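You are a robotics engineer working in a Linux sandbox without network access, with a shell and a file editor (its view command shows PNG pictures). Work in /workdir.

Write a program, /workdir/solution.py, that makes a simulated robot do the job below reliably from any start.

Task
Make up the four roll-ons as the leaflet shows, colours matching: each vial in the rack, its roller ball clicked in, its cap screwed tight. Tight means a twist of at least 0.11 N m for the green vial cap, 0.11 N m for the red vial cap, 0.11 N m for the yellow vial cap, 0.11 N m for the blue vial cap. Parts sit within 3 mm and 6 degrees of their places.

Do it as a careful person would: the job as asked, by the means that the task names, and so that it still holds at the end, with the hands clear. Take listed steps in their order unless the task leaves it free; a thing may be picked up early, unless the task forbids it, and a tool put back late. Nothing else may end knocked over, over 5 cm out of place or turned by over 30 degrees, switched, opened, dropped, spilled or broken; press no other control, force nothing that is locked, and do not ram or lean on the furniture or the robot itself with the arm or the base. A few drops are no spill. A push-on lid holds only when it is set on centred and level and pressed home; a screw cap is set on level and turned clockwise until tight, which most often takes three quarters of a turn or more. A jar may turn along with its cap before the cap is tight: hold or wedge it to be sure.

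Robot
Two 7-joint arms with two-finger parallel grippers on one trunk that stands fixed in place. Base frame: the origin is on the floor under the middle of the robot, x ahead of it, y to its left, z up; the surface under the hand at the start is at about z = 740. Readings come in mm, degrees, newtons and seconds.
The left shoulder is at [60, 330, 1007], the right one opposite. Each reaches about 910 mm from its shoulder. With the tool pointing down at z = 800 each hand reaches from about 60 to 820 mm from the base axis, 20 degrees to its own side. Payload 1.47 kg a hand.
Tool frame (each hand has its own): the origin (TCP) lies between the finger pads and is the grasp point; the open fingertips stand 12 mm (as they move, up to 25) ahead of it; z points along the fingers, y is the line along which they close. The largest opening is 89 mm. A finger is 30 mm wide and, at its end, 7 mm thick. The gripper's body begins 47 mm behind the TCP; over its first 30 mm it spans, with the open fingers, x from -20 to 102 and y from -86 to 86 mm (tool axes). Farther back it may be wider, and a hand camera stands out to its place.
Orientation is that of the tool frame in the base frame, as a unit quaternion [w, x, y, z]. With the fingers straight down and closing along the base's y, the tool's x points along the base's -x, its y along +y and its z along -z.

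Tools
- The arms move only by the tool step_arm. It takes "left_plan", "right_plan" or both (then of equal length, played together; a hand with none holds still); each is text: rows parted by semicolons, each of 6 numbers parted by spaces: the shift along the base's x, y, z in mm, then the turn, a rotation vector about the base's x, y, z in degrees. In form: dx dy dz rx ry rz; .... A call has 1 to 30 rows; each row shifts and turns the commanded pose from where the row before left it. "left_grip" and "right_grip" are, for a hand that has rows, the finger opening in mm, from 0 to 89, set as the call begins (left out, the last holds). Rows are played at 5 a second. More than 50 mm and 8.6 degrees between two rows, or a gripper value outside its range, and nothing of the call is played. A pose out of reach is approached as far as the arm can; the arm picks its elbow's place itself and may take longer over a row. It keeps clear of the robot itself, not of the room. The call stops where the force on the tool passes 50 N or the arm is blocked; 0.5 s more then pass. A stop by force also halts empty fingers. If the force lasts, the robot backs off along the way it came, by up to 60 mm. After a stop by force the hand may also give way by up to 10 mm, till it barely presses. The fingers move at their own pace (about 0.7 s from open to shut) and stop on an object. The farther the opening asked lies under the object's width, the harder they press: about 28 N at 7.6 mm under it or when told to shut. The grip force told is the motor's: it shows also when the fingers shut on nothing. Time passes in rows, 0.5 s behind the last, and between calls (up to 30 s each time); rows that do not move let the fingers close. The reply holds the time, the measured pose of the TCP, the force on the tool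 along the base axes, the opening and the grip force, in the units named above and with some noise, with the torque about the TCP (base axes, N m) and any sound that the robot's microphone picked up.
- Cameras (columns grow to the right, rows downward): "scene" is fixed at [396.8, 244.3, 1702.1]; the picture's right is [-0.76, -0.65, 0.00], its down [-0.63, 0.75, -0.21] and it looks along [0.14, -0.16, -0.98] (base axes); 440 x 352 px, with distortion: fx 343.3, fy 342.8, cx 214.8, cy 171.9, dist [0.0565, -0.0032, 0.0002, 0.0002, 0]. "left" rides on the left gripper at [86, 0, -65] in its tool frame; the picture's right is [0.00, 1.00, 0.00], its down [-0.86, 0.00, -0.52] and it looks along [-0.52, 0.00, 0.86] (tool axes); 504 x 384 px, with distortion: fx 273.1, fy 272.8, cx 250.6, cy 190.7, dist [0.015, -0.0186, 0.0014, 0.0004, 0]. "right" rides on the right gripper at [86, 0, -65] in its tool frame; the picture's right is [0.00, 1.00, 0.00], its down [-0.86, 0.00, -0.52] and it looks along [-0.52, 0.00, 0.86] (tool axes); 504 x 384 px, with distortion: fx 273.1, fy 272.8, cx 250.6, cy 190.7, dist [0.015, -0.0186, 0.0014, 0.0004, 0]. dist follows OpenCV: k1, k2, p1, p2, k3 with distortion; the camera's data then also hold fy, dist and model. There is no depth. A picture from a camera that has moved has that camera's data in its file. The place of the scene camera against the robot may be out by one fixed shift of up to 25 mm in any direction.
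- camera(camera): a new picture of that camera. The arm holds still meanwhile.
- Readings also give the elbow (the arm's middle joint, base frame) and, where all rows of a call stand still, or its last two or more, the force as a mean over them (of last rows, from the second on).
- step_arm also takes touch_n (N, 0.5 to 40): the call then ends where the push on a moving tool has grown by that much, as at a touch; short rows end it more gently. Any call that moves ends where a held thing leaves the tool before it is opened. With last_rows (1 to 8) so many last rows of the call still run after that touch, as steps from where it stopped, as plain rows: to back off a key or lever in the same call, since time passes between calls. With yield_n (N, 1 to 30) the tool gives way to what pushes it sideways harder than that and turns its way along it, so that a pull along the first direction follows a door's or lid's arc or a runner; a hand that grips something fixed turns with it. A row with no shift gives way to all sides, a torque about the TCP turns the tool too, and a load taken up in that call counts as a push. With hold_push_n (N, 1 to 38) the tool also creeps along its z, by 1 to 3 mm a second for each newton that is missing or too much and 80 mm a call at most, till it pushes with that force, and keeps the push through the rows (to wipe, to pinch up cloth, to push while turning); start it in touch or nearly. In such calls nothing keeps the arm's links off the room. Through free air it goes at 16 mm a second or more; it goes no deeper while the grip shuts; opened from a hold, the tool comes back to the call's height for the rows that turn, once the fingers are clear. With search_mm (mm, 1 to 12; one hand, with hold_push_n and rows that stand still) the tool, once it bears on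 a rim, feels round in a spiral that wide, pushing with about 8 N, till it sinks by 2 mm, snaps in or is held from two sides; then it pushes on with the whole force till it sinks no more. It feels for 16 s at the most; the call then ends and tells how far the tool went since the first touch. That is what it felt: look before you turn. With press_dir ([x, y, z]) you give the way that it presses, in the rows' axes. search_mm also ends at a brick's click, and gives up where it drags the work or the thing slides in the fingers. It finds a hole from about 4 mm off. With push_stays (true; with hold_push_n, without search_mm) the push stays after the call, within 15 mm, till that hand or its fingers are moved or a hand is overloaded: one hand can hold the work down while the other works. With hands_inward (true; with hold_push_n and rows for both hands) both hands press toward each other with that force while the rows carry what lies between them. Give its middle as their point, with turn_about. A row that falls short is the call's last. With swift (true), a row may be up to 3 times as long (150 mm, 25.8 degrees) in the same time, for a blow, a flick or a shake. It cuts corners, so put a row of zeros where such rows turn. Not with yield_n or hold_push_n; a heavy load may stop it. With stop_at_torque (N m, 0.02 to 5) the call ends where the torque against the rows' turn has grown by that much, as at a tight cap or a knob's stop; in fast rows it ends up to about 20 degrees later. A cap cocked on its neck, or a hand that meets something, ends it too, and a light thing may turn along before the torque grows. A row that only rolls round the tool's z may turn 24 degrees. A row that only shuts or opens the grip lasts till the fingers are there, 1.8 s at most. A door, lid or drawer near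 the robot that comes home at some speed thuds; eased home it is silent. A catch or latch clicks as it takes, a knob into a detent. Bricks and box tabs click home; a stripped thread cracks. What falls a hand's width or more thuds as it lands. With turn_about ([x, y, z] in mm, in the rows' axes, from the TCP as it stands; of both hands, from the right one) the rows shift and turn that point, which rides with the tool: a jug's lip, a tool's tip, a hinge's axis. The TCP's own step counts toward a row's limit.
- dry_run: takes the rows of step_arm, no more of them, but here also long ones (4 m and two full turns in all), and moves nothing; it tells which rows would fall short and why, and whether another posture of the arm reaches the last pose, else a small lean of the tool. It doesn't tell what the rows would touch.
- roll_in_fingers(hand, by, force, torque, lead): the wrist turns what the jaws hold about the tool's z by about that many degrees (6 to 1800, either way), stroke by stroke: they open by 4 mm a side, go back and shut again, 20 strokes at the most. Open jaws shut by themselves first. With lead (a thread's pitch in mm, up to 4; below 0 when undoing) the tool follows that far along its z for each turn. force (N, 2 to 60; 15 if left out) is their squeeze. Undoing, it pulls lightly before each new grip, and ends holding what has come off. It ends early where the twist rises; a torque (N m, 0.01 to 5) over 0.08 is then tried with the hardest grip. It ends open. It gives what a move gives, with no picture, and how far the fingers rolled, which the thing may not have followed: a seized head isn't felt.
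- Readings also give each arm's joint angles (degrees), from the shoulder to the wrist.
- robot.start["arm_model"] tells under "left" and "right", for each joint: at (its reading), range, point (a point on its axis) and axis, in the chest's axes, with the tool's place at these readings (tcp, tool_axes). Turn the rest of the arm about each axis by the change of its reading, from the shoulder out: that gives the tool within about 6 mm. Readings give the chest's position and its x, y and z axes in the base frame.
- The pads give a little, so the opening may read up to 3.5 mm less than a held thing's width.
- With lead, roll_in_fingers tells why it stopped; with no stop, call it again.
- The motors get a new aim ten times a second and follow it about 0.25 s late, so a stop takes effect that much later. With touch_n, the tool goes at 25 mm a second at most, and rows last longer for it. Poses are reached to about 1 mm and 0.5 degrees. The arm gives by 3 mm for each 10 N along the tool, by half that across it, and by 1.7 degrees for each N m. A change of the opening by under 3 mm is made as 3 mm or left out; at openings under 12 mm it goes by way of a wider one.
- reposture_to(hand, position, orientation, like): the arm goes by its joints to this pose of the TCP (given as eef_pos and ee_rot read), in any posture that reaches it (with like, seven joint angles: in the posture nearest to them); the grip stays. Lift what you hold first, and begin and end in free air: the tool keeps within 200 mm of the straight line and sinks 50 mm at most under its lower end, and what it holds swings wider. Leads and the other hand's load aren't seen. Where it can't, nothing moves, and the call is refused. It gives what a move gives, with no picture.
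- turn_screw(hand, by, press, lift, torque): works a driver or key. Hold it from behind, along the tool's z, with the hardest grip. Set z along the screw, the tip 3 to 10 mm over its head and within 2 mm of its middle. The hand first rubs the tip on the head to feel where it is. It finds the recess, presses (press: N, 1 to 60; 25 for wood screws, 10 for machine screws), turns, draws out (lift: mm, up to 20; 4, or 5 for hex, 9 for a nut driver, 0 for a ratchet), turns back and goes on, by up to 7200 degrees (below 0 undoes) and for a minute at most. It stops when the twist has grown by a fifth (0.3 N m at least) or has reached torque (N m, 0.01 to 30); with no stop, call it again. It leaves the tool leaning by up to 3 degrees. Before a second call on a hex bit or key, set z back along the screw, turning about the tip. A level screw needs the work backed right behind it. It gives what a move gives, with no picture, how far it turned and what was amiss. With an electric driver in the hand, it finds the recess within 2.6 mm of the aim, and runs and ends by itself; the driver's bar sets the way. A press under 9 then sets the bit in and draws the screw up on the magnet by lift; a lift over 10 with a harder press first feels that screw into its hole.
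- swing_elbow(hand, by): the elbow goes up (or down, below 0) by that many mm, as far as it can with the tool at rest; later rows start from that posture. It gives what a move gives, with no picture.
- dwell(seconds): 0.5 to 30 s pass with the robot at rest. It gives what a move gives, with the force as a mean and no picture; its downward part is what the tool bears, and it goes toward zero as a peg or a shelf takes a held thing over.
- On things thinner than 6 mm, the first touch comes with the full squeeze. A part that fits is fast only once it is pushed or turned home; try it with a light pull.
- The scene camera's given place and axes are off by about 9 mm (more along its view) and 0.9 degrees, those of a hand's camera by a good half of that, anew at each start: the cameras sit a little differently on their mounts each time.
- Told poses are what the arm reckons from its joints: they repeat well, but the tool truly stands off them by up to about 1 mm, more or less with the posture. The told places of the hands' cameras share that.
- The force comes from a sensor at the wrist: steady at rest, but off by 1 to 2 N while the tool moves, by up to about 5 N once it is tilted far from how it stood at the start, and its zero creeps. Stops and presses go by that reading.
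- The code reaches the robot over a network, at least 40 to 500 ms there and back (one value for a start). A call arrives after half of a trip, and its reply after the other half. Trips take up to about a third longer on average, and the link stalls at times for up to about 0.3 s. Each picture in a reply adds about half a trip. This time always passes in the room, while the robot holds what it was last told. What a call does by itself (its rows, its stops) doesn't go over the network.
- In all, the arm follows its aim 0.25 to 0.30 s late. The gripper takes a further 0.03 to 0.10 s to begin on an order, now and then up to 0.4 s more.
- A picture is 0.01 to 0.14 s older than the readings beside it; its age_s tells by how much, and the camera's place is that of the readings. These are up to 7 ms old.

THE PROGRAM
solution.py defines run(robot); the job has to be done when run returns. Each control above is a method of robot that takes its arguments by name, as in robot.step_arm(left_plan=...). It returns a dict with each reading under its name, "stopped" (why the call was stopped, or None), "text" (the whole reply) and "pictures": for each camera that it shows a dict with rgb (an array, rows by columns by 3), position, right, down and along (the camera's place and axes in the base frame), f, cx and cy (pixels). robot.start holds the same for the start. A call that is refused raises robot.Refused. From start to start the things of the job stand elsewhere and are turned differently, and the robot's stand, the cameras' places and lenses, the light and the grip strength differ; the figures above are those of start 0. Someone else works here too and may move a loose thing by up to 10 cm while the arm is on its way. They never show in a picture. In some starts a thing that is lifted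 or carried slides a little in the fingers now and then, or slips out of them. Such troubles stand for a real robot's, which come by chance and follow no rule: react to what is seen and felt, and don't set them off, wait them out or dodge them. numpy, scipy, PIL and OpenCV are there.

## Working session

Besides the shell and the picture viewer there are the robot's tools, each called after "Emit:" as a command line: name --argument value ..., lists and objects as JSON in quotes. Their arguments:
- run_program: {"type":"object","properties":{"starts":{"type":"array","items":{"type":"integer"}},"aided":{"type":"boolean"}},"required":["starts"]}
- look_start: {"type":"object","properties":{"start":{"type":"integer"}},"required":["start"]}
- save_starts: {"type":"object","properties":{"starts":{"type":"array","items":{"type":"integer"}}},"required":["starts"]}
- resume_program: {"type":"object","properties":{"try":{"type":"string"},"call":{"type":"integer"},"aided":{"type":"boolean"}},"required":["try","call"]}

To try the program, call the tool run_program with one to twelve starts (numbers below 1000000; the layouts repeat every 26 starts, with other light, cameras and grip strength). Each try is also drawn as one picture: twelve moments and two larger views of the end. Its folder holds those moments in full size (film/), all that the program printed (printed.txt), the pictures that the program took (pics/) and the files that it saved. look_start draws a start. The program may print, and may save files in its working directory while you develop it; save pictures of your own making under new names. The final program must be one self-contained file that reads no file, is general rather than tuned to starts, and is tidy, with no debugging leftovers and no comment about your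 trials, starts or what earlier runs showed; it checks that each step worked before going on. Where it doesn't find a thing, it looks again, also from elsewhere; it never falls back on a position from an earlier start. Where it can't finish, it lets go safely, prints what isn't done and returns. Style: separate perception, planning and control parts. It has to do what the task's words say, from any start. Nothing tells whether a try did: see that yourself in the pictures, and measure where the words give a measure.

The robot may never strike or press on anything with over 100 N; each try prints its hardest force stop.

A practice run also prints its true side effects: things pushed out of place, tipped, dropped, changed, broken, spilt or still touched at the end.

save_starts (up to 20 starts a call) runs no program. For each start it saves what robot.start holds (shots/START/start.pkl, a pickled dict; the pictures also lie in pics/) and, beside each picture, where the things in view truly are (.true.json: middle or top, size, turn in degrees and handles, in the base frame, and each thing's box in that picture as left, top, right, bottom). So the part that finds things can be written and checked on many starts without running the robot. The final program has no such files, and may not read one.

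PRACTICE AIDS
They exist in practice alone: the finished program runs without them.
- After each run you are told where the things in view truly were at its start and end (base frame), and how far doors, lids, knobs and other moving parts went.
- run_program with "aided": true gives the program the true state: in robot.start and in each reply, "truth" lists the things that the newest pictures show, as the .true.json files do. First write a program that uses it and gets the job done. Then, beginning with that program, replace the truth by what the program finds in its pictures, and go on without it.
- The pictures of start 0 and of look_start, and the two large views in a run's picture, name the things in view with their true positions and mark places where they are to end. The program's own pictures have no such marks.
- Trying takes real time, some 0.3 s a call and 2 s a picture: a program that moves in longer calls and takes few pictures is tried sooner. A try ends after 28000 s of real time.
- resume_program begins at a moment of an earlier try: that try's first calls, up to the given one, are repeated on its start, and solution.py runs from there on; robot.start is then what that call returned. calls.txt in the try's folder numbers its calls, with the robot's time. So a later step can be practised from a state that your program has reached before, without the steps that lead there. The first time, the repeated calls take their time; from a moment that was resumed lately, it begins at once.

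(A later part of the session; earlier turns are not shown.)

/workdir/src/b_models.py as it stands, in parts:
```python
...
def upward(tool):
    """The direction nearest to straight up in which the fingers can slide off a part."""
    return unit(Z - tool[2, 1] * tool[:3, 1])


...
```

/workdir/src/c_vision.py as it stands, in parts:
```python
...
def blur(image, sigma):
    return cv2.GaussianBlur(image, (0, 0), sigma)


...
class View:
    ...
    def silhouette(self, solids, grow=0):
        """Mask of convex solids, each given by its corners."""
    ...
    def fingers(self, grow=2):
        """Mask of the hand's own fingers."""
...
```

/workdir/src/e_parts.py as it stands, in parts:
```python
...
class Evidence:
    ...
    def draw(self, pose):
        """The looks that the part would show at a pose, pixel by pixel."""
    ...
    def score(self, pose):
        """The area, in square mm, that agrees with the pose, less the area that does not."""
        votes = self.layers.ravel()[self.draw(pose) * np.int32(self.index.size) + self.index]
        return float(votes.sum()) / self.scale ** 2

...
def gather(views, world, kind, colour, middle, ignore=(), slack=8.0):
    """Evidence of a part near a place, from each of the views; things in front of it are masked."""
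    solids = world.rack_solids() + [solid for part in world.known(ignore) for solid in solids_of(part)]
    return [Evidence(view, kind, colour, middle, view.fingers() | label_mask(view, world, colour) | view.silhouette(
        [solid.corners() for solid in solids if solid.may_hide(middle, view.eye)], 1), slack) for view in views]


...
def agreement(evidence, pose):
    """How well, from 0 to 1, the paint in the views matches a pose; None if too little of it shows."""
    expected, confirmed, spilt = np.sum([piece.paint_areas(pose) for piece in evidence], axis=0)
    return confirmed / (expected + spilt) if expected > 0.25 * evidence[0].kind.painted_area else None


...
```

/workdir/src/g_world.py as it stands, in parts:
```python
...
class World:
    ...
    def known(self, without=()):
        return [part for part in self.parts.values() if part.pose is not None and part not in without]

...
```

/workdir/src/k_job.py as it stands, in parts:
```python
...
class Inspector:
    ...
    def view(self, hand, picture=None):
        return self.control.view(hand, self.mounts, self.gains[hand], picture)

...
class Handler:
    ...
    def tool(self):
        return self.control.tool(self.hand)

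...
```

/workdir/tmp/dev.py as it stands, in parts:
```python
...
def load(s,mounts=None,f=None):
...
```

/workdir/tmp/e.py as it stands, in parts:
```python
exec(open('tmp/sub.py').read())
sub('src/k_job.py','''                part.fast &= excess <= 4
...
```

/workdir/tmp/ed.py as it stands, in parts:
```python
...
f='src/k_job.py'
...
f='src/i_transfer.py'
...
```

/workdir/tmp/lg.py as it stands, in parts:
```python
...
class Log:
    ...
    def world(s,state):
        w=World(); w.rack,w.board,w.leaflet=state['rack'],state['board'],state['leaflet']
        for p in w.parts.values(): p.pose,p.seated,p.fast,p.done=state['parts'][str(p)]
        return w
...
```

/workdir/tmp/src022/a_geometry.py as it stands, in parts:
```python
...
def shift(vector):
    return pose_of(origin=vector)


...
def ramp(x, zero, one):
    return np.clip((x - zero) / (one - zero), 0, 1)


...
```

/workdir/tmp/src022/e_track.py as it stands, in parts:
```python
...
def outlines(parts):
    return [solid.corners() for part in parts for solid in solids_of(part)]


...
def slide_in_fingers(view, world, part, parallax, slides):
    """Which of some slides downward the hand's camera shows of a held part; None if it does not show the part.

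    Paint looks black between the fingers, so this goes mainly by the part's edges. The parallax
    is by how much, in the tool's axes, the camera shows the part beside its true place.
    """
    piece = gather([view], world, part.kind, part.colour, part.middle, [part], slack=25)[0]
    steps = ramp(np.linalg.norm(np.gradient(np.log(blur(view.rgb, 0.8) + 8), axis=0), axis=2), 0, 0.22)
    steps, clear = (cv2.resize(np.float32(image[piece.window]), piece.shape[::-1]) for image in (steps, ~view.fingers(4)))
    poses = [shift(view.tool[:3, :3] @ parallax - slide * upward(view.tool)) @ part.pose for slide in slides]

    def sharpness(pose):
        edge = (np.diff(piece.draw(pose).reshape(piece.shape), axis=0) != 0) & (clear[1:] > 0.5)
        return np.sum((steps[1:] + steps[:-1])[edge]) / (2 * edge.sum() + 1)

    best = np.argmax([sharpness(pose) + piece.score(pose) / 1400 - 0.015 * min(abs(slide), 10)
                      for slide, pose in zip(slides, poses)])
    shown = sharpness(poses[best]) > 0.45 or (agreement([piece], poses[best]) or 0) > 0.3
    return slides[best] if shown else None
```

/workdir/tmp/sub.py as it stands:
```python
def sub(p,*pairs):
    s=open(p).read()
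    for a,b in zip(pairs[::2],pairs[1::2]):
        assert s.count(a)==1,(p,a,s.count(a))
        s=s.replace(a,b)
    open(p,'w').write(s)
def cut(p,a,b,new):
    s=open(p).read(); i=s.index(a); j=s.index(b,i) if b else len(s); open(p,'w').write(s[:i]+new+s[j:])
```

```bash
cd /workdir && sed -n 291,540p src/k_job.py
```

```text
        """Lays the held part down: at one of the goals, at another free spot, or where it came from."""
        part, hand, planner = self.part, self.hand, self.planner
        goals = itertools.chain(goals, *(planner.stopovers(part, standing) for standing in (False, True)))
        ways = filter(None, (planner.best(hand, planner.set_downs(part, self.grasp, goal)) for goal in goals))
        for approach, _ in itertools.chain(itertools.islice(ways, 3), [(self.source, 0)]):
            with contextlib.suppress(NoWay):
                self.enter(hand, approach)
                self.lower(approach.path[-1], approach.way_out, 20, beyond=1.0)
                self.release()
                part.pose = at_rest(part.kind, part.pose, self.world)
                return
        self.let_go()

    def let_go(self):
        """The last resort: lowers the held part straight down until it bears on something, and leaves it there."""
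        part, self.top = self.part, self.tool
        self.control.move_by(self.hand, (TABLE_Z - part.middle[2]) * Z, stride=5, touch_n=4)
        self.release()
        part.lose()

    def fit_in(self):
        """Takes the held part home: a vial into its pocket, a roller into its neck, a cap onto it."""
        part, hand, kind = self.part, self.hand, self.part.kind
        self.check_grasp()
        way = self.planner.best(hand, self.planner.homecomings(part, self.grasp))
        if way is None:
            raise Setback(f"the {part} cannot go home in this grasp")
        approach, planned = way[0], self.grasp
        self.enter(hand, approach)
        if not labels_match([self.inspector.view(hand)], self.world):
            raise Setback("the rack has been moved")
        self.check_grasp()
        way_out = approach.way_out
        goal = shift(kind.proud * way_out) @ approach.path[-1] @ inverse(planned) @ self.grasp
        self.control.sounds.clear()
        self.set_in(goal, way_out)
        part.fast = kind is VIAL or (kind is ROLLER and self.press_home(way_out, SIDE_PRESS))
        self.release()
        part.seated = True
        part.pose = self.world.seat(part) @ shift(kind.proud * (not part.fast) * Z)

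    def set_in(self, goal, way_out):
        """Lowers the held part into its place; where it bears on a rim, tries beside that along the pads too."""
        kind, along = self.part.kind, unit(np.cross(goal[:3, 1], way_out))
        for offset in (0.0, -3.5, 3.5):
            if offset:
                self.control.move_by(self.hand, 8 * way_out)
            self.lower(shift(offset * along) @ goal, way_out, kind.entry - kind.proud + 5, beyond=8.0)
            height = self.feel_in(goal, way_out, kind.guided)
            if "snap" in self.control.sounds or -5 < height < kind.caught:
                return
            if height < 0:
                break
        raise Setback(f"the {self.part} did not go into its place")

    def feel_in(self, goal, way_out, guided):
        """Feels round for the way in wherever the held part bears on a rim; tells its height over the goal."""
        def bears_on_rim():
            return self.height_over(goal, way_out) > guided and "snap" not in self.control.sounds

        def push(**options):
            self.control.move_by(self.hand, np.zeros(3), hold_push_n=10, press_dir=(-way_out).tolist(), **options)

        if bears_on_rim():
            push(rest=14)
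        before = np.inf
        while bears_on_rim() and self.height_over(goal, way_out) < before - 2:
            before = self.height_over(goal, way_out)
            push(search_mm=5)
        self.check_hold()
        return self.height_over(goal, way_out)

    def press_home(self, way_out, hardest):
        """Presses ever harder, giving way sideways, until a roller is home; tells whether it is."""
        start, unloaded, push = self.control.aims[self.hand], self.control.force(self.hand), 0.0
        for _ in range(30):
            force = self.control.force(self.hand) - unloaded
            push = force @ way_out
            if "snap" in self.control.sounds or push > hardest:
                break
            step = 0.3 * (force - push * way_out) - np.interp(push, (25, 44), (2.5, 0.7)) * way_out
            if self.control.move_by(self.hand, step, rest=1):
                break
        self.control.move(self.hand, start)
        return "snap" in self.control.sounds or push > FULL_PRESS - 4

    def get_over(self, part, height, gaps):
        """Goes to the top of an approach along a seated part's axis; tells that approach."""
        hand, approach, *postures = self.planner.overhead(part, height, gaps)
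        self.enter(hand, approach, postures)
        if not labels_match([self.inspector.view(hand)], self.world):
            raise Setback("the rack has been moved")
        return approach

    def click_in(self, roller):
        """Presses a roller that sits in its vial home with the fingertips."""
        approach = self.get_over(roller, ROLLER.length + fingertip(0), (0,))
        goal, way_out = approach.path[-1], approach.way_out
        self.control.sounds.clear()
        if self.lower(goal, way_out, 8, beyond=4.0) and abs(self.height_over(goal, way_out)) < 3:
            roller.fast = self.press_home(way_out, FULL_PRESS)
        self.withdraw()
        if not roller.fast:
            raise Setback(f"the {roller} did not click in")

    def screw_down(self, cap):
        approach = self.get_over(cap, CAP_GRASP_HEIGHT - CAP.proud, (CAP.width + 12, CAP.width))
        if self.lower(approach.path[-1], approach.way_out, 25):
            raise Setback(f"the fingers met something on their way to the {cap}")
        for _ in range(3):
            cap.turned += self.control.roll(self.hand, 600, force=15, torque=SNUG, lead=THREAD_LEAD)
            cap.fast = self.tighten(cap)
            if cap.fast or cap.turned > 1100:
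                break
        if cap.fast and cap.turned < LEAST_TURN:
            self.control.roll(self.hand, -(cap.turned + 60), force=40)
            cap.fast, cap.turned = False, 0.0
        self.control.set_grip(self.hand, approach.opening)
        self.top = shift(approach.path[0][:3, 3] - approach.path[-1][:3, 3]) @ self.tool
        self.withdraw()
        if not cap.fast:
            raise Setback(f"the {cap} did not get tight")

    def tighten(self, cap):
        """Turns a cap on in small steps, which leave the rack in its place; tells whether it got tight."""
        control, hand, step = self.control, self.hand, 1.5
        unloaded = control.torque(hand)
        control.set_grip(hand, 0)
        for count in range(30):
            control.move(hand, control.aims[hand] @ turn(step * Z), rest=1)
            cap.turned += step
            torque = control.torque(hand) - unloaded
            if torque > TIGHT or (count > 8 and torque < SNUG / 2):
                break
        return torque > TIGHT

    def recover(self):
        """Gets the working hand free and empty."""
        for last_resort in (False, False, True, True):
            with contextlib.suppress(Setback):
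                self.withdraw()
                self.check_hold()
                if self.part is not None and last_resort:
                    self.let_go()
                elif self.part is not None:
                    self.put_down()
                return


# ======================================================================================
# The job
# ======================================================================================

class Job:
    PATIENCE = 8        # attempts at each part

    def __init__(self, robot):
        self.control, self.world = Control(robot), World()
        self.pilot = Pilot(self.control, self.world)
        self.inspector = Inspector(self.control, self.world, self.pilot)
        self.handler = Handler(self.control, self.world, self.pilot, self.inspector)
        self.attempts = dict.fromkeys(self.world.parts.values(), 0)
        self.rack_checked = False

    def get_to_know(self):
        pictures = self.control.robot.start["pictures"]
        views = [self.inspector.view(hand, pictures[hand]) for hand in HANDS]
        self.world.board = find_board(views)
        self.pilot.park_both()
        for attempt in range(4):
            with contextlib.suppress(Setback):
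                if self.inspector.survey(self.inspector.overview(attempt) if attempt else views):
                    return
        raise Setback("the board, the rack and the leaflet could not be made out")

    def next_part(self):
        """The next part in the leaflet's order: all vials, then all rollers, then all caps."""
        parts = self.world.parts
        due = [part for (kind, colour), part in parts.items() if not part.done and self.attempts[part] < self.PATIENCE
               and all(parts[below, colour].done for below in KINDS[:KINDS.index(kind)])]
        return min(due, key=lambda part: (KINDS.index(part.kind), self.attempts[part]), default=None)

    def check_rack(self):
        """Looks at what stands in the rack; a part is done only if it is seen in its place."""
        for part, excess in self.inspector.inspect_rack().items():
            if excess is None or excess > (4 if part.kind is VIAL else 6):
                part.lose()
            else:
                part.fast &= part.kind is not CAP or excess <= 4
                part.done = part.fast
        self.rack_checked = True

    def bring_home(self, part):
        """Takes a loose part home, or a step toward that; tells whether it is home."""
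        planner = self.pilot.planner
        transfer = planner.transfer(part)
        if transfer is None or len(part.failed) > 2:
            obstacle = planner.obstacle_to(part)
            if obstacle is not None:
                self.inspector.inspect(obstacle)
                transfer, part.failed = planner.indirect(obstacle), ()
        if transfer is None:
            raise Setback(f"there is no way to pick the {part} up")
        self.handler.pick_up(transfer.pick.part, transfer)
        if transfer.stopover is None:
            self.handler.fit_in()
        else:
            self.handler.put_down([transfer.stopover])
        return part.seated

    def work_on(self, part):
        if not self.rack_checked:
            self.check_rack()
        if not part.seated:
            self.inspector.inspect(part)
            part.seated = self.world.is_at_seat(part)
            part.fast |= part.seated and part.kind is VIAL
            if not part.seated and not self.bring_home(part):
                return
            self.check_rack()
        if part.seated and not part.fast:
            (self.handler.screw_down if part.kind is CAP else self.handler.click_in)(part)
            self.check_rack()

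    def run(self):
        self.get_to_know()
        while (part := self.next_part()) is not None:
            self.attempts[part] += 1
            try:
                self.work_on(part)
            except Setback as setback:
                print(f"Setback: {setback}.")
                self.rack_checked = False
                self.handler.recover()
        self.pilot.take_over(None)


def run(robot):
    job = Job(robot)
    try:
        job.run()
    except Setback as setback:
        print(f"Stopped: {setback}.")
    left = [str(part) for part in job.world.parts.values() if not part.done]
    print(f"Not done: {', '.join(left)}." if left else "All four roll-ons are made up.")
```

```bash
cd /workdir && cat > tmp/q2.py <<'E'
import pickle,numpy as np
R=pickle.load(open('tmp/slc0.pkl','rb'))+pickle.load(open('tmp/slc1.pkl','rb')); S=np.arange(-2,30.1,.5)
def run(nm,f):
    bad=[];E=[]
    for r in R:
        c=r[5]; sh=f(c); b=np.argmax(sh+c[:,4]/1400-0.015*np.minimum(abs(S),10)); shown=(c[:,0]/(2*c[:,1]+1))[b]>.45 or c[b,5]>.3
        E.append(S[b]-r[3])
        if not shown or abs(S[b]-r[3])>3.0: bad.append(f"{r[0][0:]}/{r[1]} {r[2].split()[1]} {S[b] if shown else None}/{r[3]:.0f} sh{(c[:,0]/(2*c[:,1]+1))[b]:.2f} ag{c[b,5]:.2f}")
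    print(nm,len(R),'p90 %.1f p99 %.1f'%tuple(np.percentile(np.abs(E),[90,99])),bad)
run('old',lambda c:c[:,0]/(2*c[:,1]+1))
for w in (.8,.7,.6,.5,.4):
    run('w%.1f'%w,lambda c:(c[:,2]+w*(c[:,0]-c[:,2]))/(2*c[:,1]+1))
E
python3 tmp/q2.py
```

```text
old 594 p90 1.8 p99 3.6 ['022_start18/59 vial 0.0/-3 sh0.53 ag0.94', '022_start18/90 vial 19.5/16 sh0.48 ag0.94', '022_start18/258 roller 13.5/1 sh0.78 ag0.09', '023_start49/130 vial 0.5/-3 sh0.75 ag0.85', '023_start54/125 vial 28.5/-1 sh0.55 ag0.00', '022_start25/383 roller 0.0/-4 sh0.76 ag0.52', '022_start25/433 roller 4.0/-2 sh0.73 ag0.08', '023_start60/219 roller 15.0/-1 sh0.80 ag0.07', '023_start60/393 roller 16.0/1 sh0.79 ag0.06']
w0.8 594 p90 1.8 p99 3.5 ['022_start18/59 vial 0.0/-3 sh0.53 ag0.94', '022_start18/90 vial 19.5/16 sh0.48 ag0.94', '022_start18/258 roller 13.5/1 sh0.78 ag0.09', '023_start49/130 vial 0.5/-3 sh0.75 ag0.85', '023_start54/125 vial 28.5/-1 sh0.55 ag0.00', '022_start25/383 roller 0.0/-4 sh0.76 ag0.52', '022_start25/433 roller 3.5/-2 sh0.72 ag0.08']
w0.7 594 p90 1.8 p99 3.0 ['022_start18/59 vial 0.0/-3 sh0.53 ag0.94', '022_start18/90 vial 19.5/16 sh0.48 ag0.94', '023_start49/130 vial 0.5/-3 sh0.75 ag0.85', '023_start54/125 vial 28.5/-1 sh0.55 ag0.00', '022_start25/383 roller 0.0/-4 sh0.76 ag0.52', '022_start25/433 roller 3.5/-2 sh0.72 ag0.08']
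w0.6 594 p90 1.8 p99 3.0 ['022_start18/59 vial 0.0/-3 sh0.53 ag0.94', '022_start18/90 vial 19.5/16 sh0.48 ag0.94', '023_start49/130 vial 0.5/-3 sh0.75 ag0.85', '023_start54/125 vial 28.5/-1 sh0.55 ag0.00', '022_start25/383 roller 0.0/-4 sh0.76 ag0.52', '022_start25/433 roller 3.5/-2 sh0.72 ag0.08']
w0.5 594 p90 1.8 p99 3.0 ['022_start18/59 vial 0.0/-3 sh0.53 ag0.94', '022_start18/90 vial 19.5/16 sh0.48 ag0.94', '023_start49/130 vial 0.5/-3 sh0.75 ag0.85', '023_start54/125 vial 28.5/-1 sh0.55 ag0.00', '022_start25/383 roller 0.0/-4 sh0.76 ag0.52', '022_start25/433 roller 3.5/-2 sh0.72 ag0.08']
w0.4 594 p90 1.8 p99 3.2 ['022_start18/59 vial 0.0/-3 sh0.53 ag0.94', '022_start18/90 vial 19.5/16 sh0.48 ag0.94', '023_start49/130 vial 1.0/-3 sh0.73 ag0.86', '023_start54/125 vial 28.5/-1 sh0.55 ag0.00', '022_start25/226 vial -1.5/2 sh0.54 ag0.81', '022_start25/383 roller 0.0/-4 sh0.76 ag0.52', '022_start25/433 roller 3.5/-2 sh0.72 ag0.08']
```

```bash
cd /workdir && python3 - <<'E'
import pickle,numpy as np
np.set_printoptions(precision=2,suppress=True,linewidth=200)
R=pickle.load(open('tmp/slc0.pkl','rb'))+pickle.load(open('tmp/slc1.pkl','rb')); S=np.arange(-2,30.1,.5)
for r in R:
    if r[0].endswith('start54') and r[1]==125:
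        print(r[:5]); c=r[5]; print((c[:,0]/(2*c[:,1]+1))[::4]); print(c[::4,4]/1400); print(c[::4,5])
E
grep -n "" runs/023_start54/trace.txt | sed -n 1,400p | grep -n -i -E "slide|Setback" | head -20
```

```text
('023_start54', 125, 'yellow vial', np.float64(-0.6311402810719977), array([ 3.4 , -1.44, 19.89]))
[0.4  0.27 0.31 0.37 0.27 0.22 0.27 0.35 0.33 0.42 0.44 0.32 0.29 0.31 0.35 0.53 0.49]
[-0.33 -0.36 -0.38 -0.4  -0.4  -0.39 -0.37 -0.37 -0.37 -0.37 -0.37 -0.38 -0.38 -0.39 -0.38 -0.37 -0.36]
[0. 0. 0. 0. 0. 0. 0. 0. 0. 0. 0. 0. 0. 0. 0. 0. 0.]
7:7:  56  139s slide_in_fingers(green vial) -> 0.00 
9:9:  58  144s slide_in_fingers(green vial) -> 0.00 
10:10:  63  158s slide_in_fingers(green vial) -> 1.00 
20:20:  87  205s slide_in_fingers(red vial) -> 0.50 
22:22:  89  209s slide_in_fingers(red vial) -> -0.50 
23:23:  92  212s slide_in_fingers(red vial) -> 0.00 
34:34: 119  255s slide_in_fingers(yellow vial) -> 0.50 
36:36: 121  259s slide_in_fingers(yellow vial) -> 0.00 
37:37: 125  265s slide_in_fingers(yellow vial) -> 28.50 
38:38:Setback: the yellow vial does not sit in the fingers as it should.
50:50: 157  315s slide_in_fingers(blue vial) -> 0.00 
52:52: 159  319s slide_in_fingers(blue vial) -> 0.00 
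53:53: 164  328s slide_in_fingers(blue vial) -> 0.00 
65:65: 189  368s slide_in_fingers(yellow vial) -> -0.50 
67:67: 191  371s slide_in_fingers(yellow vial) -> 0.00 
69:69: 198  385s slide_in_fingers(yellow vial) -> 0.50 
82:82: 232  439s slide_in_fingers(green roller ball) -> 0.50 
84:84: 234  443s slide_in_fingers(green roller ball) -> -0.50 
85:85: 240  455s slide_in_fingers(green roller ball) -> 0.50 
99:99: 274  507s slide_in_fingers(red roller ball) -> 0.00 
```

```bash
cd /workdir && cp -r src tmp/src023 && cat tmp/sub.py && python3 - <<'E'
exec(open('tmp/sub.py').read())
cut('src/e_track.py','''    piece = gather([view], world, part.kind, part.colour, part.middle, [part], slack=25)[0]''',None,'''    piece = gather([view], world, part.kind, part.colour, part.middle, [part], slack=25)[0]
    steps = ramp(np.linalg.norm(np.gradient(np.log(blur(view.rgb, 0.8) + 8), axis=0), axis=2), 0, 0.22)
    own_steps = steps * np.where(view.silhouette(outlines(world.known([part])), 2), 0.6, 1.0)
    steps, own_steps, clear = (cv2.resize(np.float32(image[piece.window]), piece.shape[::-1])
                               for image in (steps, own_steps, ~view.fingers(4)))
    poses = [shift(view.tool[:3, :3] @ parallax - slide * upward(view.tool)) @ part.pose for slide in slides]

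    def sharpness(pose, image):
        edge = (np.diff(piece.draw(pose).reshape(piece.shape), axis=0) != 0) & (clear[1:] > 0.5)
        return np.sum((image[1:] + image[:-1])[edge]) / (2 * edge.sum() + 1)

    best = np.argmax([sharpness(pose, own_steps) + piece.score(pose) / 1400 - 0.015 * min(abs(slide), 10)
                      for slide, pose in zip(slides, poses)])
    shown = sharpness(poses[best], steps) > 0.45 or (agreement([piece], poses[best]) or 0) > 0.3
    return slides[best] if shown else None
''') if False else None
s=open('src/e_track.py').read()
i=s.index("    piece = gather([view], world, part.kind, part.colour, part.middle, [part], slack=25)[0]")
s=s[:i]+'''    piece = gather([view], world, part.kind, part.colour, part.middle, [part], slack=25)[0]
    steps = ramp(np.linalg.norm(np.gradient(np.log(blur(view.rgb, 0.8) + 8), axis=0), axis=2), 0, 0.22)
    own_steps = steps * np.where(view.silhouette(outlines(world.known([part])), 2), 0.6, 1.0)
    steps, own_steps, clear = (cv2.resize(np.float32(image[piece.window]), piece.shape[::-1])
                               for image in (steps, own_steps, ~view.fingers(4)))
    poses = [shift(view.tool[:3, :3] @ parallax - slide * upward(view.tool)) @ part.pose for slide in slides]

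    def sharpness(pose, image):
        edge = (np.diff(piece.draw(pose).reshape(piece.shape), axis=0) != 0) & (clear[1:] > 0.5)
        return np.sum((image[1:] + image[:-1])[edge]) / (2 * edge.sum() + 1)

    best = np.argmax([sharpness(pose, own_steps) + piece.score(pose) / 1400 - 0.015 * min(abs(slide), 10)
                      for slide, pose in zip(slides, poses)])
    shown = sharpness(poses[best], steps) > 0.45 or (agreement([piece], poses[best]) or 0) > 0.3
    return slides[best] if shown else None
'''
s=s.replace('''    Paint looks black between the fingers, so this goes mainly by the part's edges. The parallax
    is by how much, in the tool's axes, the camera shows the part beside its true place.''','''    Paint looks black between the fingers, so this goes mainly by the part's edges; those that may
    belong to a thing behind it count less. The parallax is by how much, in the tool's axes, the
    camera shows the part beside its true place.''')
open('src/e_track.py','w').write(s)
E
cat tmp/x.py tmp/logwrap.py; cat src/d_fixtures.py
```

```text
def sub(p,*pairs):
    s=open(p).read()
    for a,b in zip(pairs[::2],pairs[1::2]):
        assert s.count(a)==1,(p,a,s.count(a))
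        s=s.replace(a,b)
    open(p,'w').write(s)
def cut(p,a,b,new):
    s=open(p).read(); i=s.index(a); j=s.index(b,i) if b else len(s); open(p,'w').write(s[:i]+new+s[j:])

# ---- dev tracing
import traceback, types
_R=None
def _d(v):
    if isinstance(v,np.ndarray) and v.shape==(4,4): return '(%.1f %.1f %.1f|%.2f %.2f %.2f)'%(*v[:3,3],*v[:3,2])
    if isinstance(v,np.ndarray): return str(v.round(2))
    if isinstance(v,(float,np.floating)): return '%.2f'%v
    if isinstance(v,Part): return str(v)
    if isinstance(v,Transfer): return '%s tilt%.0f open%.0f cost%.0f%s'%(v.hand,angle_between(v.pick.path[-1][:3,2],-Z),v.pick.opening,v.pick.cost,' STOPOVER' if v.stopover is not None else '')
    if isinstance(v,(bool,np.bool_,int,str)) or v is None: return str(v)
    return '.'
def _state(): return {'rack':_J.world.rack,'board':_J.world.board,'leaflet':_J.world.leaflet,'mounts':dict(_J.inspector.mounts),'gains':dict(_J.inspector.gains),'parts':{str(p):(p.pose,p.seated,p.fast,p.done) for p in _J.world.parts.values()},'resting':dict(_J.pilot.planner.resting),'working':_J.pilot.working,'held':(str(_J.handler.part),_J.handler.grasp,_J.handler.top)}
def _trace(owner,name,extra=None):
    f=owner[name] if isinstance(owner,dict) else getattr(owner,name)
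    def g(*a,**k):
        before=[x.pose for x in a if isinstance(x,Part)]
        _R.log.append(('mark',{'part':name+' '+' '.join(str(x) for x in a if isinstance(x,(Part,str))),'state':_state()},{}))
        t=time.time(); r=f(*a,**k)
        print('%4d %4.0fs %s(%s) -> %s %s'%(sum(n!='mark' for n,_,_ in _R.log),time.time()-_R.t0,name,', '.join(str(x) for x in a if isinstance(x,(Part,str))),_d(r),extra(r,before,*a) if extra else ''),flush=True)
        return r
    if isinstance(owner,dict): owner[name]=g
    else: setattr(owner,name,g)
def _moved(r,before,*a):
    p=[x for x in a if isinstance(x,Part)][0]; new=r if isinstance(r,np.ndarray) else p.pose
    if new is None or before[0] is None: return ''
    m=p.kind.painted_middle*Z
    return 'moved %s turned %.1f'%((apply(new,m)-apply(before[0],m)).round(1),angle_between(new[:3,2],before[0][:3,2]))
_G=globals()
for _n in ('track_part','glance_at'): _trace(_G,_n,_moved)
_trace(_G,'slide_in_fingers')
_trace(_G,'track_rack',lambda r,b,v,w:_d(w.rack)+' yaw %.1f'%heading_of(w.rack[:3,0]))
_trace(_G,'track_roll_on',lambda r,b,v,w,c:'neck off '+str(apply(inverse(w.seat(w.parts[VIAL,c])),apply(w.parts[VIAL,c].pose,72*Z))[:2].round(1)) )
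_trace(Planner,'transfer'); _trace(Inspector,'search'); _trace(Inspector,'survey',lambda r,b,s,v:'missing '+str([str(p) for p in s.world.parts.values() if p.pose is None]))
_trace(Handler,'lower',lambda r,b,s,goal,way,*a:'height %.1f lateral %.1f force %s'%(s.height_over(goal,way),np.linalg.norm(np.cross(s.tool[:3,3]-goal[:3,3],way)),s.control.force(s.hand).round(1)))
for _n in ('pick_up','fit_in','put_down','press_home','click_in','screw_down','recover'): _trace(Handler,_n,lambda r,b,s,*a:'gap %.1f'%s.control.gap(s.hand))
_trace(Control,'roll',lambda r,b,s,*a:str(s.readings['stopped'])); _trace(Handler,'tighten',lambda r,b,s,c:'turned %.0f torque %.2f'%(c.turned,s.control.torque(s.hand))); _trace(Handler,'feel_in'); _trace(Planner,'obstacle_to')
_init=Job.__init__
def _ini(s,robot):
    global _J; _J=s; _init(s,robot)
Job.__init__=_ini
_run=run
def run(robot):
    global _R
    _R=Logged(robot); import sys; _out=sys.stdout; sys.stdout=open('trace.txt','w')
    try: _run(_R)
    except Exception: traceback.print_exc(file=__import__('sys').stdout)
    finally:
        _R.save(); sys.stdout.close(); sys.stdout=_out
        print(*[l.strip()[:90] for l in open('trace.txt').read().splitlines() if not l[:4].strip().isdigit()][-8:],sep='|')


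import pickle, time
class Logged:
    def __init__(s, robot):
        s._r, s.start, s.Refused, s.log, s.t0 = robot, robot.start, robot.Refused, [], time.time()
    def __getattr__(s, name):
        def call(**k):
            t = time.time()
            try:
                r = getattr(s._r, name)(**k)
            except s.Refused as e:
                s.log.append((name, k, {'refused': str(e)})); print('   REFUSED', name, e); raise
            r['real'] = time.time() - t; r['wall'] = time.time()
            s.log.append((name, k, r)); return r
        return call
    def save(s):
        pickle.dump((s.start, s.log), open('log.pkl', 'wb'))
        print('real %.0f s, of it in calls %.0f' % (time.time() - s.t0, sum(r.get('real', 0) for n, k, r in s.log)))


# ======================================================================================
# Perception: board, leaflet and rack, and the cameras' mounts, from straight edges
# ======================================================================================

@dataclass
class Border:
    """Points on the edges of one flat surface, in the frame of the thing that has it."""
    tone: str
    points: np.ndarray
    outward: np.ndarray
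    along: np.ndarray


@dataclass(eq=False)
class Fixture:
    """A large thing's borders, and how stiffly a fit holds each of its six freedoms."""
    borders: list
    stiffness: tuple


def rectangle(tone, pose, size, spacing, sides=(X, -X, Y, -Y)):
    points, outward = [], []
    for side in sides:
        along, half = np.cross(Z, side), np.append(size[:2], 0) / 2
        reach = np.abs(along) @ half - 3
        for offset in np.linspace(-reach, reach, int(2 * reach / spacing) + 2):
            points.append(side * half + offset * along)
            outward.append(side)
    axes = pose[:3, :3].T
    return Border(tone, apply(pose, points), outward @ axes, np.cross(Z, outward) @ axes)


LEAFLET_FACE = turn((LEAFLET_LEAN - 90) * Y) @ shift(LEAFLET_SLOPE / 2 * X)
LABELS = [rectangle(colour, shift((x, LABEL_Y, 0.4)), LABEL_SIZE, 4) for colour, x in POCKET_X.items()]
LYING_FLAT = (0.02, 0.02, 300, 300, 300, 0.05)
BOARD = Fixture([rectangle("board", np.eye(4), BOARD_SIZE, 12)], LYING_FLAT)
LEAFLET = Fixture([rectangle("paper", LEAFLET_FACE, (LEAFLET_SLOPE, LEAFLET_WIDTH), 16, (-X, Y, -Y))], LYING_FLAT)
RACK = Fixture(LABELS + [rectangle("stone", np.eye(4), RACK_SIZE, 9)], (0.02, 0.02, 0.1, 0.3, 0.3, 0.05))
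MOUNT_STIFFNESS = (0.05, 0.05, 0.05, 0.3, 0.3, 0.3)


def look_up(image, pixels):
    columns, rows = np.moveaxis(np.int32(np.clip(pixels + 0.5, 0, np.array(image.shape[::-1]) - 1)), -1, 0)
    return image[rows, columns]


def contrasts(views, borders, poses, reach):
    """For each pose, how many points of the borders show their step in tone."""
    total = np.zeros(len(poses))
    for view, border in itertools.product(views, borders):
        tone = view.tone(border.tone)
        foreign = view.fingers(4) | (view.painted & (border.tone not in COLOURS))
        step, valid = 0, True
        for sign in (1, -1):
            points = border.points - sign * reach * border.outward
            pixels = view.project(apply_each(poses, points))
            step = step + sign * look_up(tone, pixels)
            valid = valid & view.contains(pixels) & ~look_up(foreign, pixels)
        total += np.sum(np.clip(step, -0.7, 0.7) / 0.7 * valid, axis=1)
    return total


def flat_poses(around, xs, ys, turns):
    return np.array([around @ shift((x, y, 0)) @ spin for spin in (turn(t * Z) for t in turns)
                     for x in xs for y in ys])


def find_edges(view, pose, border, reach, hidden):
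    """A border's points that show, with their pixels and the edge's normals in the picture."""
    points, outward = apply(pose, border.points), border.outward @ pose[:3, :3].T
    pixels = view.project(points)
    tangents = view.project(apply(pose, border.points + border.along)) - pixels
    normals = unit(tangents[:, ::-1] * (1, -1))
    normals *= np.sign(np.sum(normals * (view.project(points + outward) - pixels), axis=1))[:, None]
    far_side = np.sum((view.eye - points) * outward, axis=1) < 0
    fine = reach <= 2

    def profiles(image, offsets):
        return sample(image, pixels[:, None] + offsets[..., None] * normals[:, None])

    if border.tone == "stone":
        found, valid = np.zeros(len(points)), far_side & fine
    else:
        offsets = np.arange(-reach, reach + 0.1, 0.5)
        falls = -np.gradient(profiles(view.tone(border.tone), offsets[None]), axis=1)
        falls *= np.exp(-0.5 * (offsets / reach) ** 2)
        found, valid = offsets[falls.argmax(axis=1)], falls.max(axis=1) > 0.04
    if fine:
        offsets = np.linspace(-2, 2, 17)
        for _ in range(3):
            colours = profiles(view.rgb, found[:, None] + offsets)
            step = colours[:, :1] - colours[:, -1:]
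            inside = np.sum((colours - colours[:, -1:]) * step, axis=2) / (np.sum(step ** 2, axis=2) + 1e-6)
            found = found + np.clip(np.trapezoid(inside, offsets, axis=1) - 2, -1, 1)
        valid &= np.linalg.norm(step[:, 0], axis=1) > 0.2 * np.linalg.norm(colours[:, 0], axis=1)
        valid &= far_side | (border.tone != "board")        # a near edge merges with the side below it
    pixels = pixels + found[:, None] * normals
    valid &= view.contains(pixels, 4) & ~look_up(hidden, pixels) & ((points - view.eye) @ view.camera[:3, 2] > 40)
    return border.points[valid], pixels[valid], normals[valid]


def fit_fixtures(views, poses, reaches, occluders=(), calibrate=False, seeds=None):
    """Poses of fixtures, drawn onto their edges in the views, and how many edge points agree.

    Edges are sought within each of the reaches (in pixels) in turn, at first around the seeds
    if there are any: poses that suit one view each. With calibrate, the mounts of the views'
    cameras are fitted too.
    """
    mounts = views[0].mounts
    first = {**poses, **(mounts if calibrate else {})}
    stiffness = np.concatenate([MOUNT_STIFFNESS if key in HANDS else key.stiffness for key in first])
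    hidden = [view.fingers(3) | view.silhouette(occluders, 3) for view in views]

    def unpack(values):
        return {**mounts, **{key: first[key] @ twist(six) for key, six in zip(first, values.reshape(-1, 6))}}

    def misses(values):
        state = unpack(values)
        return np.concatenate([
            np.sum((view.project(apply(state[fixture], points), view.tool @ state[view.hand]) - pixels) * normals, axis=1)
            for fixture, view, (points, pixels, normals) in edges])

    values = np.zeros(len(stiffness))
    seeds = seeds or [poses] * len(views)
    for reach in reaches:
        edges = [(fixture, view, [np.concatenate(column) for column in zip(*(
            find_edges(view, seed[fixture], border, reach, mask) for border in fixture.borders))])
            for fixture in poses for view, seed, mask in zip(views, seeds, hidden)]
        miss = misses(values)
        slopes = np.column_stack([misses(values + 0.01 * step) - miss for step in np.eye(len(values))]) / 0.01
        for scale in reach * np.array([2, 1, 0.5, 0.35, 0.25, 0.25]):
            weighted = slopes.T / (1 + (miss / scale) ** 2)
            values = values - np.linalg.solve(weighted @ slopes + np.diag(stiffness ** 2),
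                                              weighted @ miss + stiffness ** 2 * values)
            miss = misses(values)
        state = unpack(values)
        mounts.update({hand: state[hand] for hand in HANDS})
        seeds = [state] * len(views)
    return {fixture: state[fixture] for fixture in poses}, int(np.sum(np.abs(miss) < 0.4 * reaches[-1]))


def fit_fixture(views, fixture, pose, reaches, occluders=()):
    poses, agreeing = fit_fixtures(views, {fixture: pose}, reaches, occluders)
    return poses[fixture], agreeing


def find_board(views):
    poses = flat_poses(shift((630, 0, BOARD_Z)), range(-110, 111, 10), range(-260, 261, 10), range(-10, 11, 2))
    scores = contrasts(views, BOARD.borders, poses, 9)
    return fit_fixture(views, BOARD, poses[scores.argmax()], (8, 4))[0] if scores.max() > 35 else None


def find_leaflet(views, board):
    behind = board @ shift((BOARD_SIZE[0] / 2, 0, -BOARD_SIZE[2]))
    poses = flat_poses(behind, range(5, 80, 5), range(-130, 131, 5), range(-8, 9, 2))
    scores = contrasts(views, LEAFLET.borders, poses, 5)
    return fit_fixture(views, LEAFLET, poses[scores.argmax()], (8, 4, 3))[0] if scores.max() > 15 else None


def find_rack(views, board):
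    """The rack's rough pose, from pairs of paint patches as far apart as its labels."""
    poses = []
    for view in views:
        seeds = [(POCKET_X[colour], view.on_plane(pixel, BOARD_Z + RACK_SIZE[2])[0])
                 for colour in COLOURS for pixel in view.blobs(colour, 40)]
        seeds = [seed for seed in seeds if apply(inverse(board), seed[1])[0] < BOARD_SIZE[0] / 2 + 15]
        for (x1, first), (x2, second) in itertools.combinations(seeds, 2):
            if x2 > x1 and abs(distance(first, second) / (x2 - x1) - 1) < 0.2:
                poses.append(shift((first + second) / 2) @ turn(heading_of(second - first) * Z)
                             @ shift((-(x1 + x2) / 2, -LABEL_Y, 0)))
    if not poses:
        return None
    scores = np.max([contrasts([view], LABELS, np.array(poses), 4) for view in views], axis=0)
    return poses[scores.argmax()] if scores.max() > 0.4 * sum(len(label.points) for label in LABELS) else None


def white_balance(views, board, occluders):
    """The gains for red, green and blue that make some views show the board in its true colour."""
    points, colours = apply(board, list(itertools.product(range(-120, 121, 8), range(-280, 281, 8), [0]))), []
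    for view in views:
        pixels = view.project(points)
        shown = view.contains(pixels) & ~look_up(view.fingers(4) | view.silhouette(occluders, 6), pixels)
        colours.append(sample(np.float32(view.raw), pixels[shown]))
    return BOARD_COLOUR / np.median(np.vstack(colours), axis=0)


def calibrate(views, board):
    """Fits the cameras' mounts to views of rack and board; tells the poses of these two, or None."""
    found = [(view, {RACK: rack}) for view in views for rack in [find_rack([view], board)] if rack is not None]
    if any(sum(view.hand == hand for view, _ in found) < 3 for hand in HANDS):
        return None
    usable, seeds = map(list, zip(*found))
    typical = min(seeds, key=lambda a: sum(distance(a[RACK], b[RACK]) for b in seeds))
    poses = fit_fixtures(usable, typical, (6, 5), calibrate=True, seeds=seeds)[0]
    poses[BOARD] = fit_fixture(views, BOARD, board, (16, 8))[0]
    poses, agreeing = fit_fixtures(views, poses, (6, 4, 2, 2), calibrate=True)
    return poses if agreeing > 70 * len(usable) else None
```

```bash
cd /workdir && cat src/e_parts.py
```

```text
# ======================================================================================
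# Perception: the parts, by fitting their shapes to pictures
# ======================================================================================

def paleness(colours, ground):
    """How much colours stand out, as white plastic does, from the green board or the orange table."""
    red, green, blue = np.moveaxis(np.log(colours / ground), -1, 0)
    return 0.5 * np.maximum(green, 0) + 2 * np.maximum(red - green, 0) + 1.5 * np.maximum(blue - green, 0)


class Evidence:
    """How much each pixel around a part speaks for each of its looks, in one view."""

    def __init__(self, view, kind, colour, middle, hidden, slack=8.0):
        self.view, self.kind, self.camera = view, kind, view.camera
        outlines = [segment.outline() for segment in kind.segments]
        self.corners, self.breaks = np.vstack(outlines), np.cumsum([len(o) for o in outlines])[:-1]
        scale = view.scale_at(middle)
        reach = (0.75 * kind.length + slack) * scale + 4
        pixel = view.project(middle)
        self.low = np.clip(pixel - reach, 0, view.size - 4).astype(int)
        high = np.maximum(np.clip(pixel + reach, 0, view.size).astype(int), self.low + 4)
        self.window = window = np.s_[self.low[1]:high[1], self.low[0]:high[0]]
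        rgb, masks = view.rgb[window], {name: mask[window] for name, mask in view.masks.items()}

        paint, looks = matte(rgb, masks[colour]), {segment.look for segment in kind.segments}
        self.hidden = hidden | (view.painted & ~view.masks[colour])
        layers = np.zeros((4,) + paint.shape, np.float32)
        if GLASS in looks:
            drops = cv2.morphologyEx(np.uint8(masks[colour]), cv2.MORPH_CLOSE, disc(5 * scale))
            paint = np.maximum(paint, cv2.erode(drops, disc(1)))        # a vial's label has white drops
            glass = matte(rgb, cv2.medianBlur(np.uint8(masks["glass"] | masks["dark"]), 3))
            layers[GLASS] = 0.7 * (2 * glass * (1 - paint) - 1)
        layers[PAINT] = 2 * paint - 1
        if WHITE in looks:
            pale = paleness(blur(rgb, 0.7) + 6, np.median(rgb, axis=(0, 1)) + 6)
            layers[WHITE] = 0.4 * (2 * ramp(pale, 0.05, 0.35) * (1 - paint) - 1)
        self.zoom = max(1, int(95 / reach + 0.5))
        layers = [cv2.resize(layer, None, fx=self.zoom, fy=self.zoom) for layer in layers * ~self.hidden[window]]
        self.shape, self.layers = layers[0].shape, np.reshape(layers, (4, -1))
        self.index = np.arange(layers[0].size, dtype=np.int32)
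        self.scale = self.zoom * scale

    def draw(self, pose):
        """The looks that the part would show at a pose, pixel by pixel."""
        pixels = self.view.project(apply(pose, self.corners), self.camera)
        pixels = (pixels - self.low + 0.5) * self.zoom - 0.5
        eye = (self.camera[:3, 3] - pose[:3, 3]) @ pose[:3, 2]
        pieces = sorted(zip(self.kind.segments, np.split(pixels, self.breaks)),
                        key=lambda piece: -max(piece[0].low - eye, eye - piece[0].high))
        canvas = np.zeros(self.shape, np.uint8)
        for segment, corners in pieces:
            corners = corners - 0.5 * unit(corners - corners.mean(axis=0))      # the fill includes its boundary
            cv2.fillConvexPoly(canvas, cv2.convexHull(np.int32(corners * 16)), segment.look, shift=4)
        return canvas.ravel()

    def score(self, pose):
        """The area, in square mm, that agrees with the pose, less the area that does not."""
        votes = self.layers.ravel()[self.draw(pose) * np.int32(self.index.size) + self.index]
        return float(votes.sum()) / self.scale ** 2

    def paint_areas(self, pose):
        """Areas of paint: that should be in plain view, that is confirmed, that spills over the outline."""
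        looks, votes = self.draw(pose), self.layers[PAINT]
        away = cv2.distanceTransform(np.uint8(looks == PLAIN).reshape(self.shape), cv2.DIST_L2, 3).ravel() / self.scale
        return np.array([np.sum(votes[looks == PAINT] != 0), np.sum(votes[looks == PAINT] > 0),
                         np.sum(votes[(away > 1) & (away < 6)] > 0)]) / self.scale ** 2


def label_mask(view, world, colour):
    label = apply(world.rack, LABELS[COLOURS.index(colour)].points)
    return view.silhouette([label], 3)


def gather(views, world, kind, colour, middle, ignore=(), slack=8.0):
    """Evidence of a part near a place, from each of the views; things in front of it are masked."""
    solids = world.rack_solids() + [solid for part in world.known(ignore) for solid in solids_of(part)]
    return [Evidence(view, kind, colour, middle, view.fingers() | label_mask(view, world, colour) | view.silhouette(
        [solid.corners() for solid in solids if solid.may_hide(middle, view.eye)], 1), slack) for view in views]


def total_score(evidence, pose):
    return sum(piece.score(pose) for piece in evidence)


def agreement(evidence, pose):
    """How well, from 0 to 1, the paint in the views matches a pose; None if too little of it shows."""
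    expected, confirmed, spilt = np.sum([piece.paint_areas(pose) for piece in evidence], axis=0)
    return confirmed / (expected + spilt) if expected > 0.25 * evidence[0].kind.painted_area else None


def fit(evidence, pose, shifts, turns, pivot=None, rounds=2, stiffness=0.0):
    """The best pose near a given one; the shifts and turns (base axes) are the search's first steps."""
    moves = np.array([np.append(v, (0, 0, 0)) for v in shifts] + [np.append((0, 0, 0), v) for v in turns])
    pivot = apply(pose, evidence[0].kind.painted_middle * Z) if pivot is None else pivot

    def moved(values):
        change = values @ moves
        return shift(change[:3]) @ turn(change[3:], pivot) @ pose

    def loss(values):
        return stiffness * np.linalg.norm(values) - total_score(evidence, moved(values))

    best = np.zeros(len(moves))
    for step in (1.0, 0.4, 0.2)[:rounds]:
        best = minimize(loss, best, method="Nelder-Mead", options={
            "initial_simplex": np.vstack([best, best + step * np.eye(len(moves))]),
            "xatol": 0.04, "fatol": 0.5, "maxfev": 45 * len(moves)}).x
    return moved(best)


def fit_freely(evidence, pose, rounds=2):
    kind = evidence[0].kind
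    return fit(evidence, pose, 2.5 * np.eye(3), 10 * pose[:3, :3].T[:3 if kind.square else 2], rounds=rounds)


def at_rest(kind, pose, world):
    """The nearest pose in which a part stands or lies flat on the board or table."""
    axis, middle = pose[:3, 2], apply(pose, kind.painted_middle * Z)
    standing = abs(axis[2]) > 0.7
    axes = frame(Z * axis[2], pose[:3, 1]) if standing else frame(axis * (1, 1, 0), Z)
    height = kind.radius
    if standing:
        height = kind.painted_middle if axis[2] > 0 else kind.length - kind.painted_middle
    return shift(np.append(middle[:2], world.ground(middle) + height)) @ axes @ shift(-kind.painted_middle * Z)


def fit_loose(evidence, pose, world):
    """A loose part's pose: flat on the ground, unless it shows clearly that it leans on something."""
    kind = evidence[0].kind
    free = fit_freely(evidence, pose)
    flat = at_rest(kind, free, world)
    flat = fit(evidence, flat, [1.5 * X, 1.5 * Y], [6 * Z] * int(kind.square or abs(flat[2, 2]) < 0.5))
    allowance = 14 * kind.length ** 0.5 / 5 * len(evidence)
    return flat if total_score(evidence, flat) > total_score(evidence, free) - allowance else free


def reverse(kind, pose):
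    return pose @ turn(180 * Y, kind.painted_middle * Z)


def brightness(piece, points):
    """The brightness at those of some points that are in plain view."""
    pixels = piece.view.project(points)
    pixels = pixels[piece.view.contains(pixels) & ~look_up(piece.hidden, pixels)]
    return sample(piece.view.rgb, pixels) + 6


def plug_cue(piece, pose):
    """Above zero where a roller's long white plug stands out at its lower end, not at its upper one."""
    middle = apply(pose, ROLLER.painted_middle * Z)
    sight = unit(piece.view.eye - middle)
    side = unit(np.cross(sight, pose[:3, 2]))
    down = np.cross(sight, side)

    def standing_out(way):
        patches = [brightness(piece, [middle + (out + a) * way + (across + b) * side for a in (-0.7, 0.7) for b in (-1, 1)])
                   for out, across in ((11.8, 0), (11.8, -8), (11.8, 8), (18, 0))]
        if min(map(len, patches)) < 4:
            return np.nan
        plug, *around = [patch.mean(axis=0) for patch in patches]
        return min(np.mean(sorted(paleness(plug, np.array(around)))[:2]), 0.5)

    return float(np.nan_to_num(standing_out(down) - standing_out(-down)) * ramp(abs(sight @ pose[:3, 2]), 0.85, 0.6))


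def bore_cue(piece, pose):
    """Above zero where a cap shows its dark bore at its lower end, or a closed upper end."""
    sight = unit(piece.view.eye - apply(pose, CAP.painted_middle * Z)) @ pose[:3, :3]
    end = pose if sight[2] < 0 else reverse(CAP, pose)
    side = unit(np.cross(piece.view.eye - end[:3, 3], end[:3, 2]))
    spots = np.array([spot for spot in itertools.product(np.linspace(-1, 1, 9), repeat=2) if np.hypot(*spot) <= 1])
    bore = brightness(piece, end[:3, 3] + spots @ (9 * side, 6 * np.cross(end[:3, 2], side))).sum(axis=1)
    rim = brightness(piece, end[:3, 3] + np.outer((-10.5, -10, 10, 10.5), side)).sum(axis=1)
    if len(bore) < 30 or len(rim) < 2:
        return 0.0
    darkness = np.log(np.mean(rim) / np.percentile(bore, 12)) - 0.45        # a part of the bore may be lit
    return float(-np.sign(sight[2]) * np.clip(darkness, -0.25, 0.25) * ramp(abs(sight[2]), 0.2, 0.5) * 2)


def direction_cue(evidence, pose):
    """How strongly the views say that a part's ends are the right way round (above zero) or not."""
    kind = evidence[0].kind
    if kind is VIAL:
        turned = fit(evidence, reverse(kind, pose), [2 * pose[:3, 2]], [], rounds=1)
        return (total_score(evidence, pose) - total_score(evidence, turned)) / 150
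    return sum((plug_cue if kind is ROLLER else bore_cue)(piece, pose) for piece in evidence)


def refine(evidence, pose, world):
    """A loose part's pose near a guess, the right way round, and how sure that way round is."""
    pose = fit_loose(evidence, pose, world)
    if direction_cue(evidence, pose) < 0:
        pose = fit_loose(evidence, reverse(evidence[0].kind, pose), world)
    return pose, direction_cue(evidence, pose)


def paint_spots(views, world, colour):
    """Places near the table where the lines of sight to patches of one paint meet, the surest first."""
    sights = [(number, view.eye, ray) for number, view in enumerate(views)
              for ray in view.rays(view.blobs(colour, 10, ~label_mask(view, world, colour))) if ray[2] < -0.2]
    if not sights:
        return []
    owners, eyes, rays = map(np.array, zip(*sights))
    heights = np.arange(TABLE_Z + 5, TABLE_Z + 260, 3.0)[:, None, None]
    points = (eyes + rays * (heights - eyes[:, 2:]) / rays[:, 2:]).reshape(-1, 3)
    printed = np.abs(apply(inverse(world.leaflet @ LEAFLET_FACE), points)[:, 2]) < 7
    kept = printed | world.may_hold_a_part(points)
    points, printed = points[kept], printed[kept]
    offsets = points[:, None] - eyes
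    nearness = np.exp((np.sum(offsets * rays, axis=2) ** 2 - np.sum(offsets ** 2, axis=2)) / 90)
    denials = np.zeros(len(points))
    for view in views:
        pixels = view.project(points)
        covered = view.fingers() | view.silhouette([s.corners() for s in world.rack_solids()]) | view.masks["glass"]
        bare = ~cv2.dilate(np.uint8(covered | view.painted), disc(3)).astype(bool)
        denials += look_up(bare, pixels) * view.contains(pixels) * ((points - view.eye) @ view.camera[:3, 2] > 40)
    spots = []
    while len(points) and len(spots) < 6:
        support = sum(nearness[:, owners == number].max(axis=1) for number in set(owners)) - denials
        best = support.argmax()
        if support[best] < 1.4:
            break
        if not printed[best]:
            spots.append(points[best])
        nearness[:, nearness[best] > 0.2] = 0       # each line of sight tells of one thing only
    return spots


def telling_views(views, world, point, count=4):
    """The nearest views that have a point in plain sight, from differing directions."""
    solids, chosen = world.rack_solids(), []
    views = [view for view in views for pixel in [view.project(point)]
             if view.contains(pixel, 8) and (point - view.eye) @ view.camera[:3, 2] > 60 and not look_up(
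                 view.fingers(4) | view.silhouette([s.corners() for s in solids if s.may_hide(point, view.eye)]), pixel)]
    while views and len(chosen) < count:
        def worth(view):
            apart = min([angle_between(view.eye - point, other.eye - point) for other in chosen] + [40])
            return (apart + 10) / distance(view.eye, point)
        chosen.append(max(views, key=worth))
        views.remove(chosen[-1])
    return chosen


def identify(views, world, colour, spot, kinds, ignore=()):
    """The part of these kinds that best explains a spot of paint, or None."""
    views, guesses = telling_views(views, world, spot), []
    if len(views) < 2:
        return None
    axes = [Z, -Z] + [level(heading) + rise * Z for rise, step in ((0, 30), (1, 60), (-1, 60))
                      for heading in range(0, 360, step)]
    for kind in kinds:
        evidence = gather(views, world, kind, colour, spot, ignore, slack=12)
        poses = [frame(axis, Z if abs(axis[2]) < 0.9 or axis @ axis > 1.5 else X, spot) @ turn(spin * Z)
                 @ shift(-kind.painted_middle * Z) for axis in axes for spin in (0, 30, 60)[:1 + 2 * kind.square]]
        pose = max(poses, key=lambda guess: total_score(evidence, guess))
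        if (agreement(evidence, pose) or 0) > 0.25:
            pose = fit_freely(evidence, pose, 1)
            guesses.append((total_score(evidence, pose), evidence, pose))
    if not guesses:
        return None
    _, evidence, pose = max(guesses, key=lambda guess: guess[0])
    pose = refine(evidence, pose, world)[0]
    return Part(evidence[0].kind, colour, pose) if (agreement(evidence, pose) or 0) > 0.5 else None


def detect(views, world):
    """Enters into the world those parts, of unknown place so far, that the views show."""
    for colour in COLOURS:
        missing = [kind for kind in KINDS if world.parts[kind, colour].pose is None]
        for spot in paint_spots(views, world, colour) if missing else []:
            taken = [solid for part in world.known() if part.colour == colour for solid in solids_of(part)]
            if missing and clearance(taken, spot[None], 0) > 4:
                part = identify(views, world, colour, spot, KINDS)
                if part is not None and part.kind in missing:
                    world.parts[part.kind, colour].pose = part.pose
                    missing.remove(part.kind)
```

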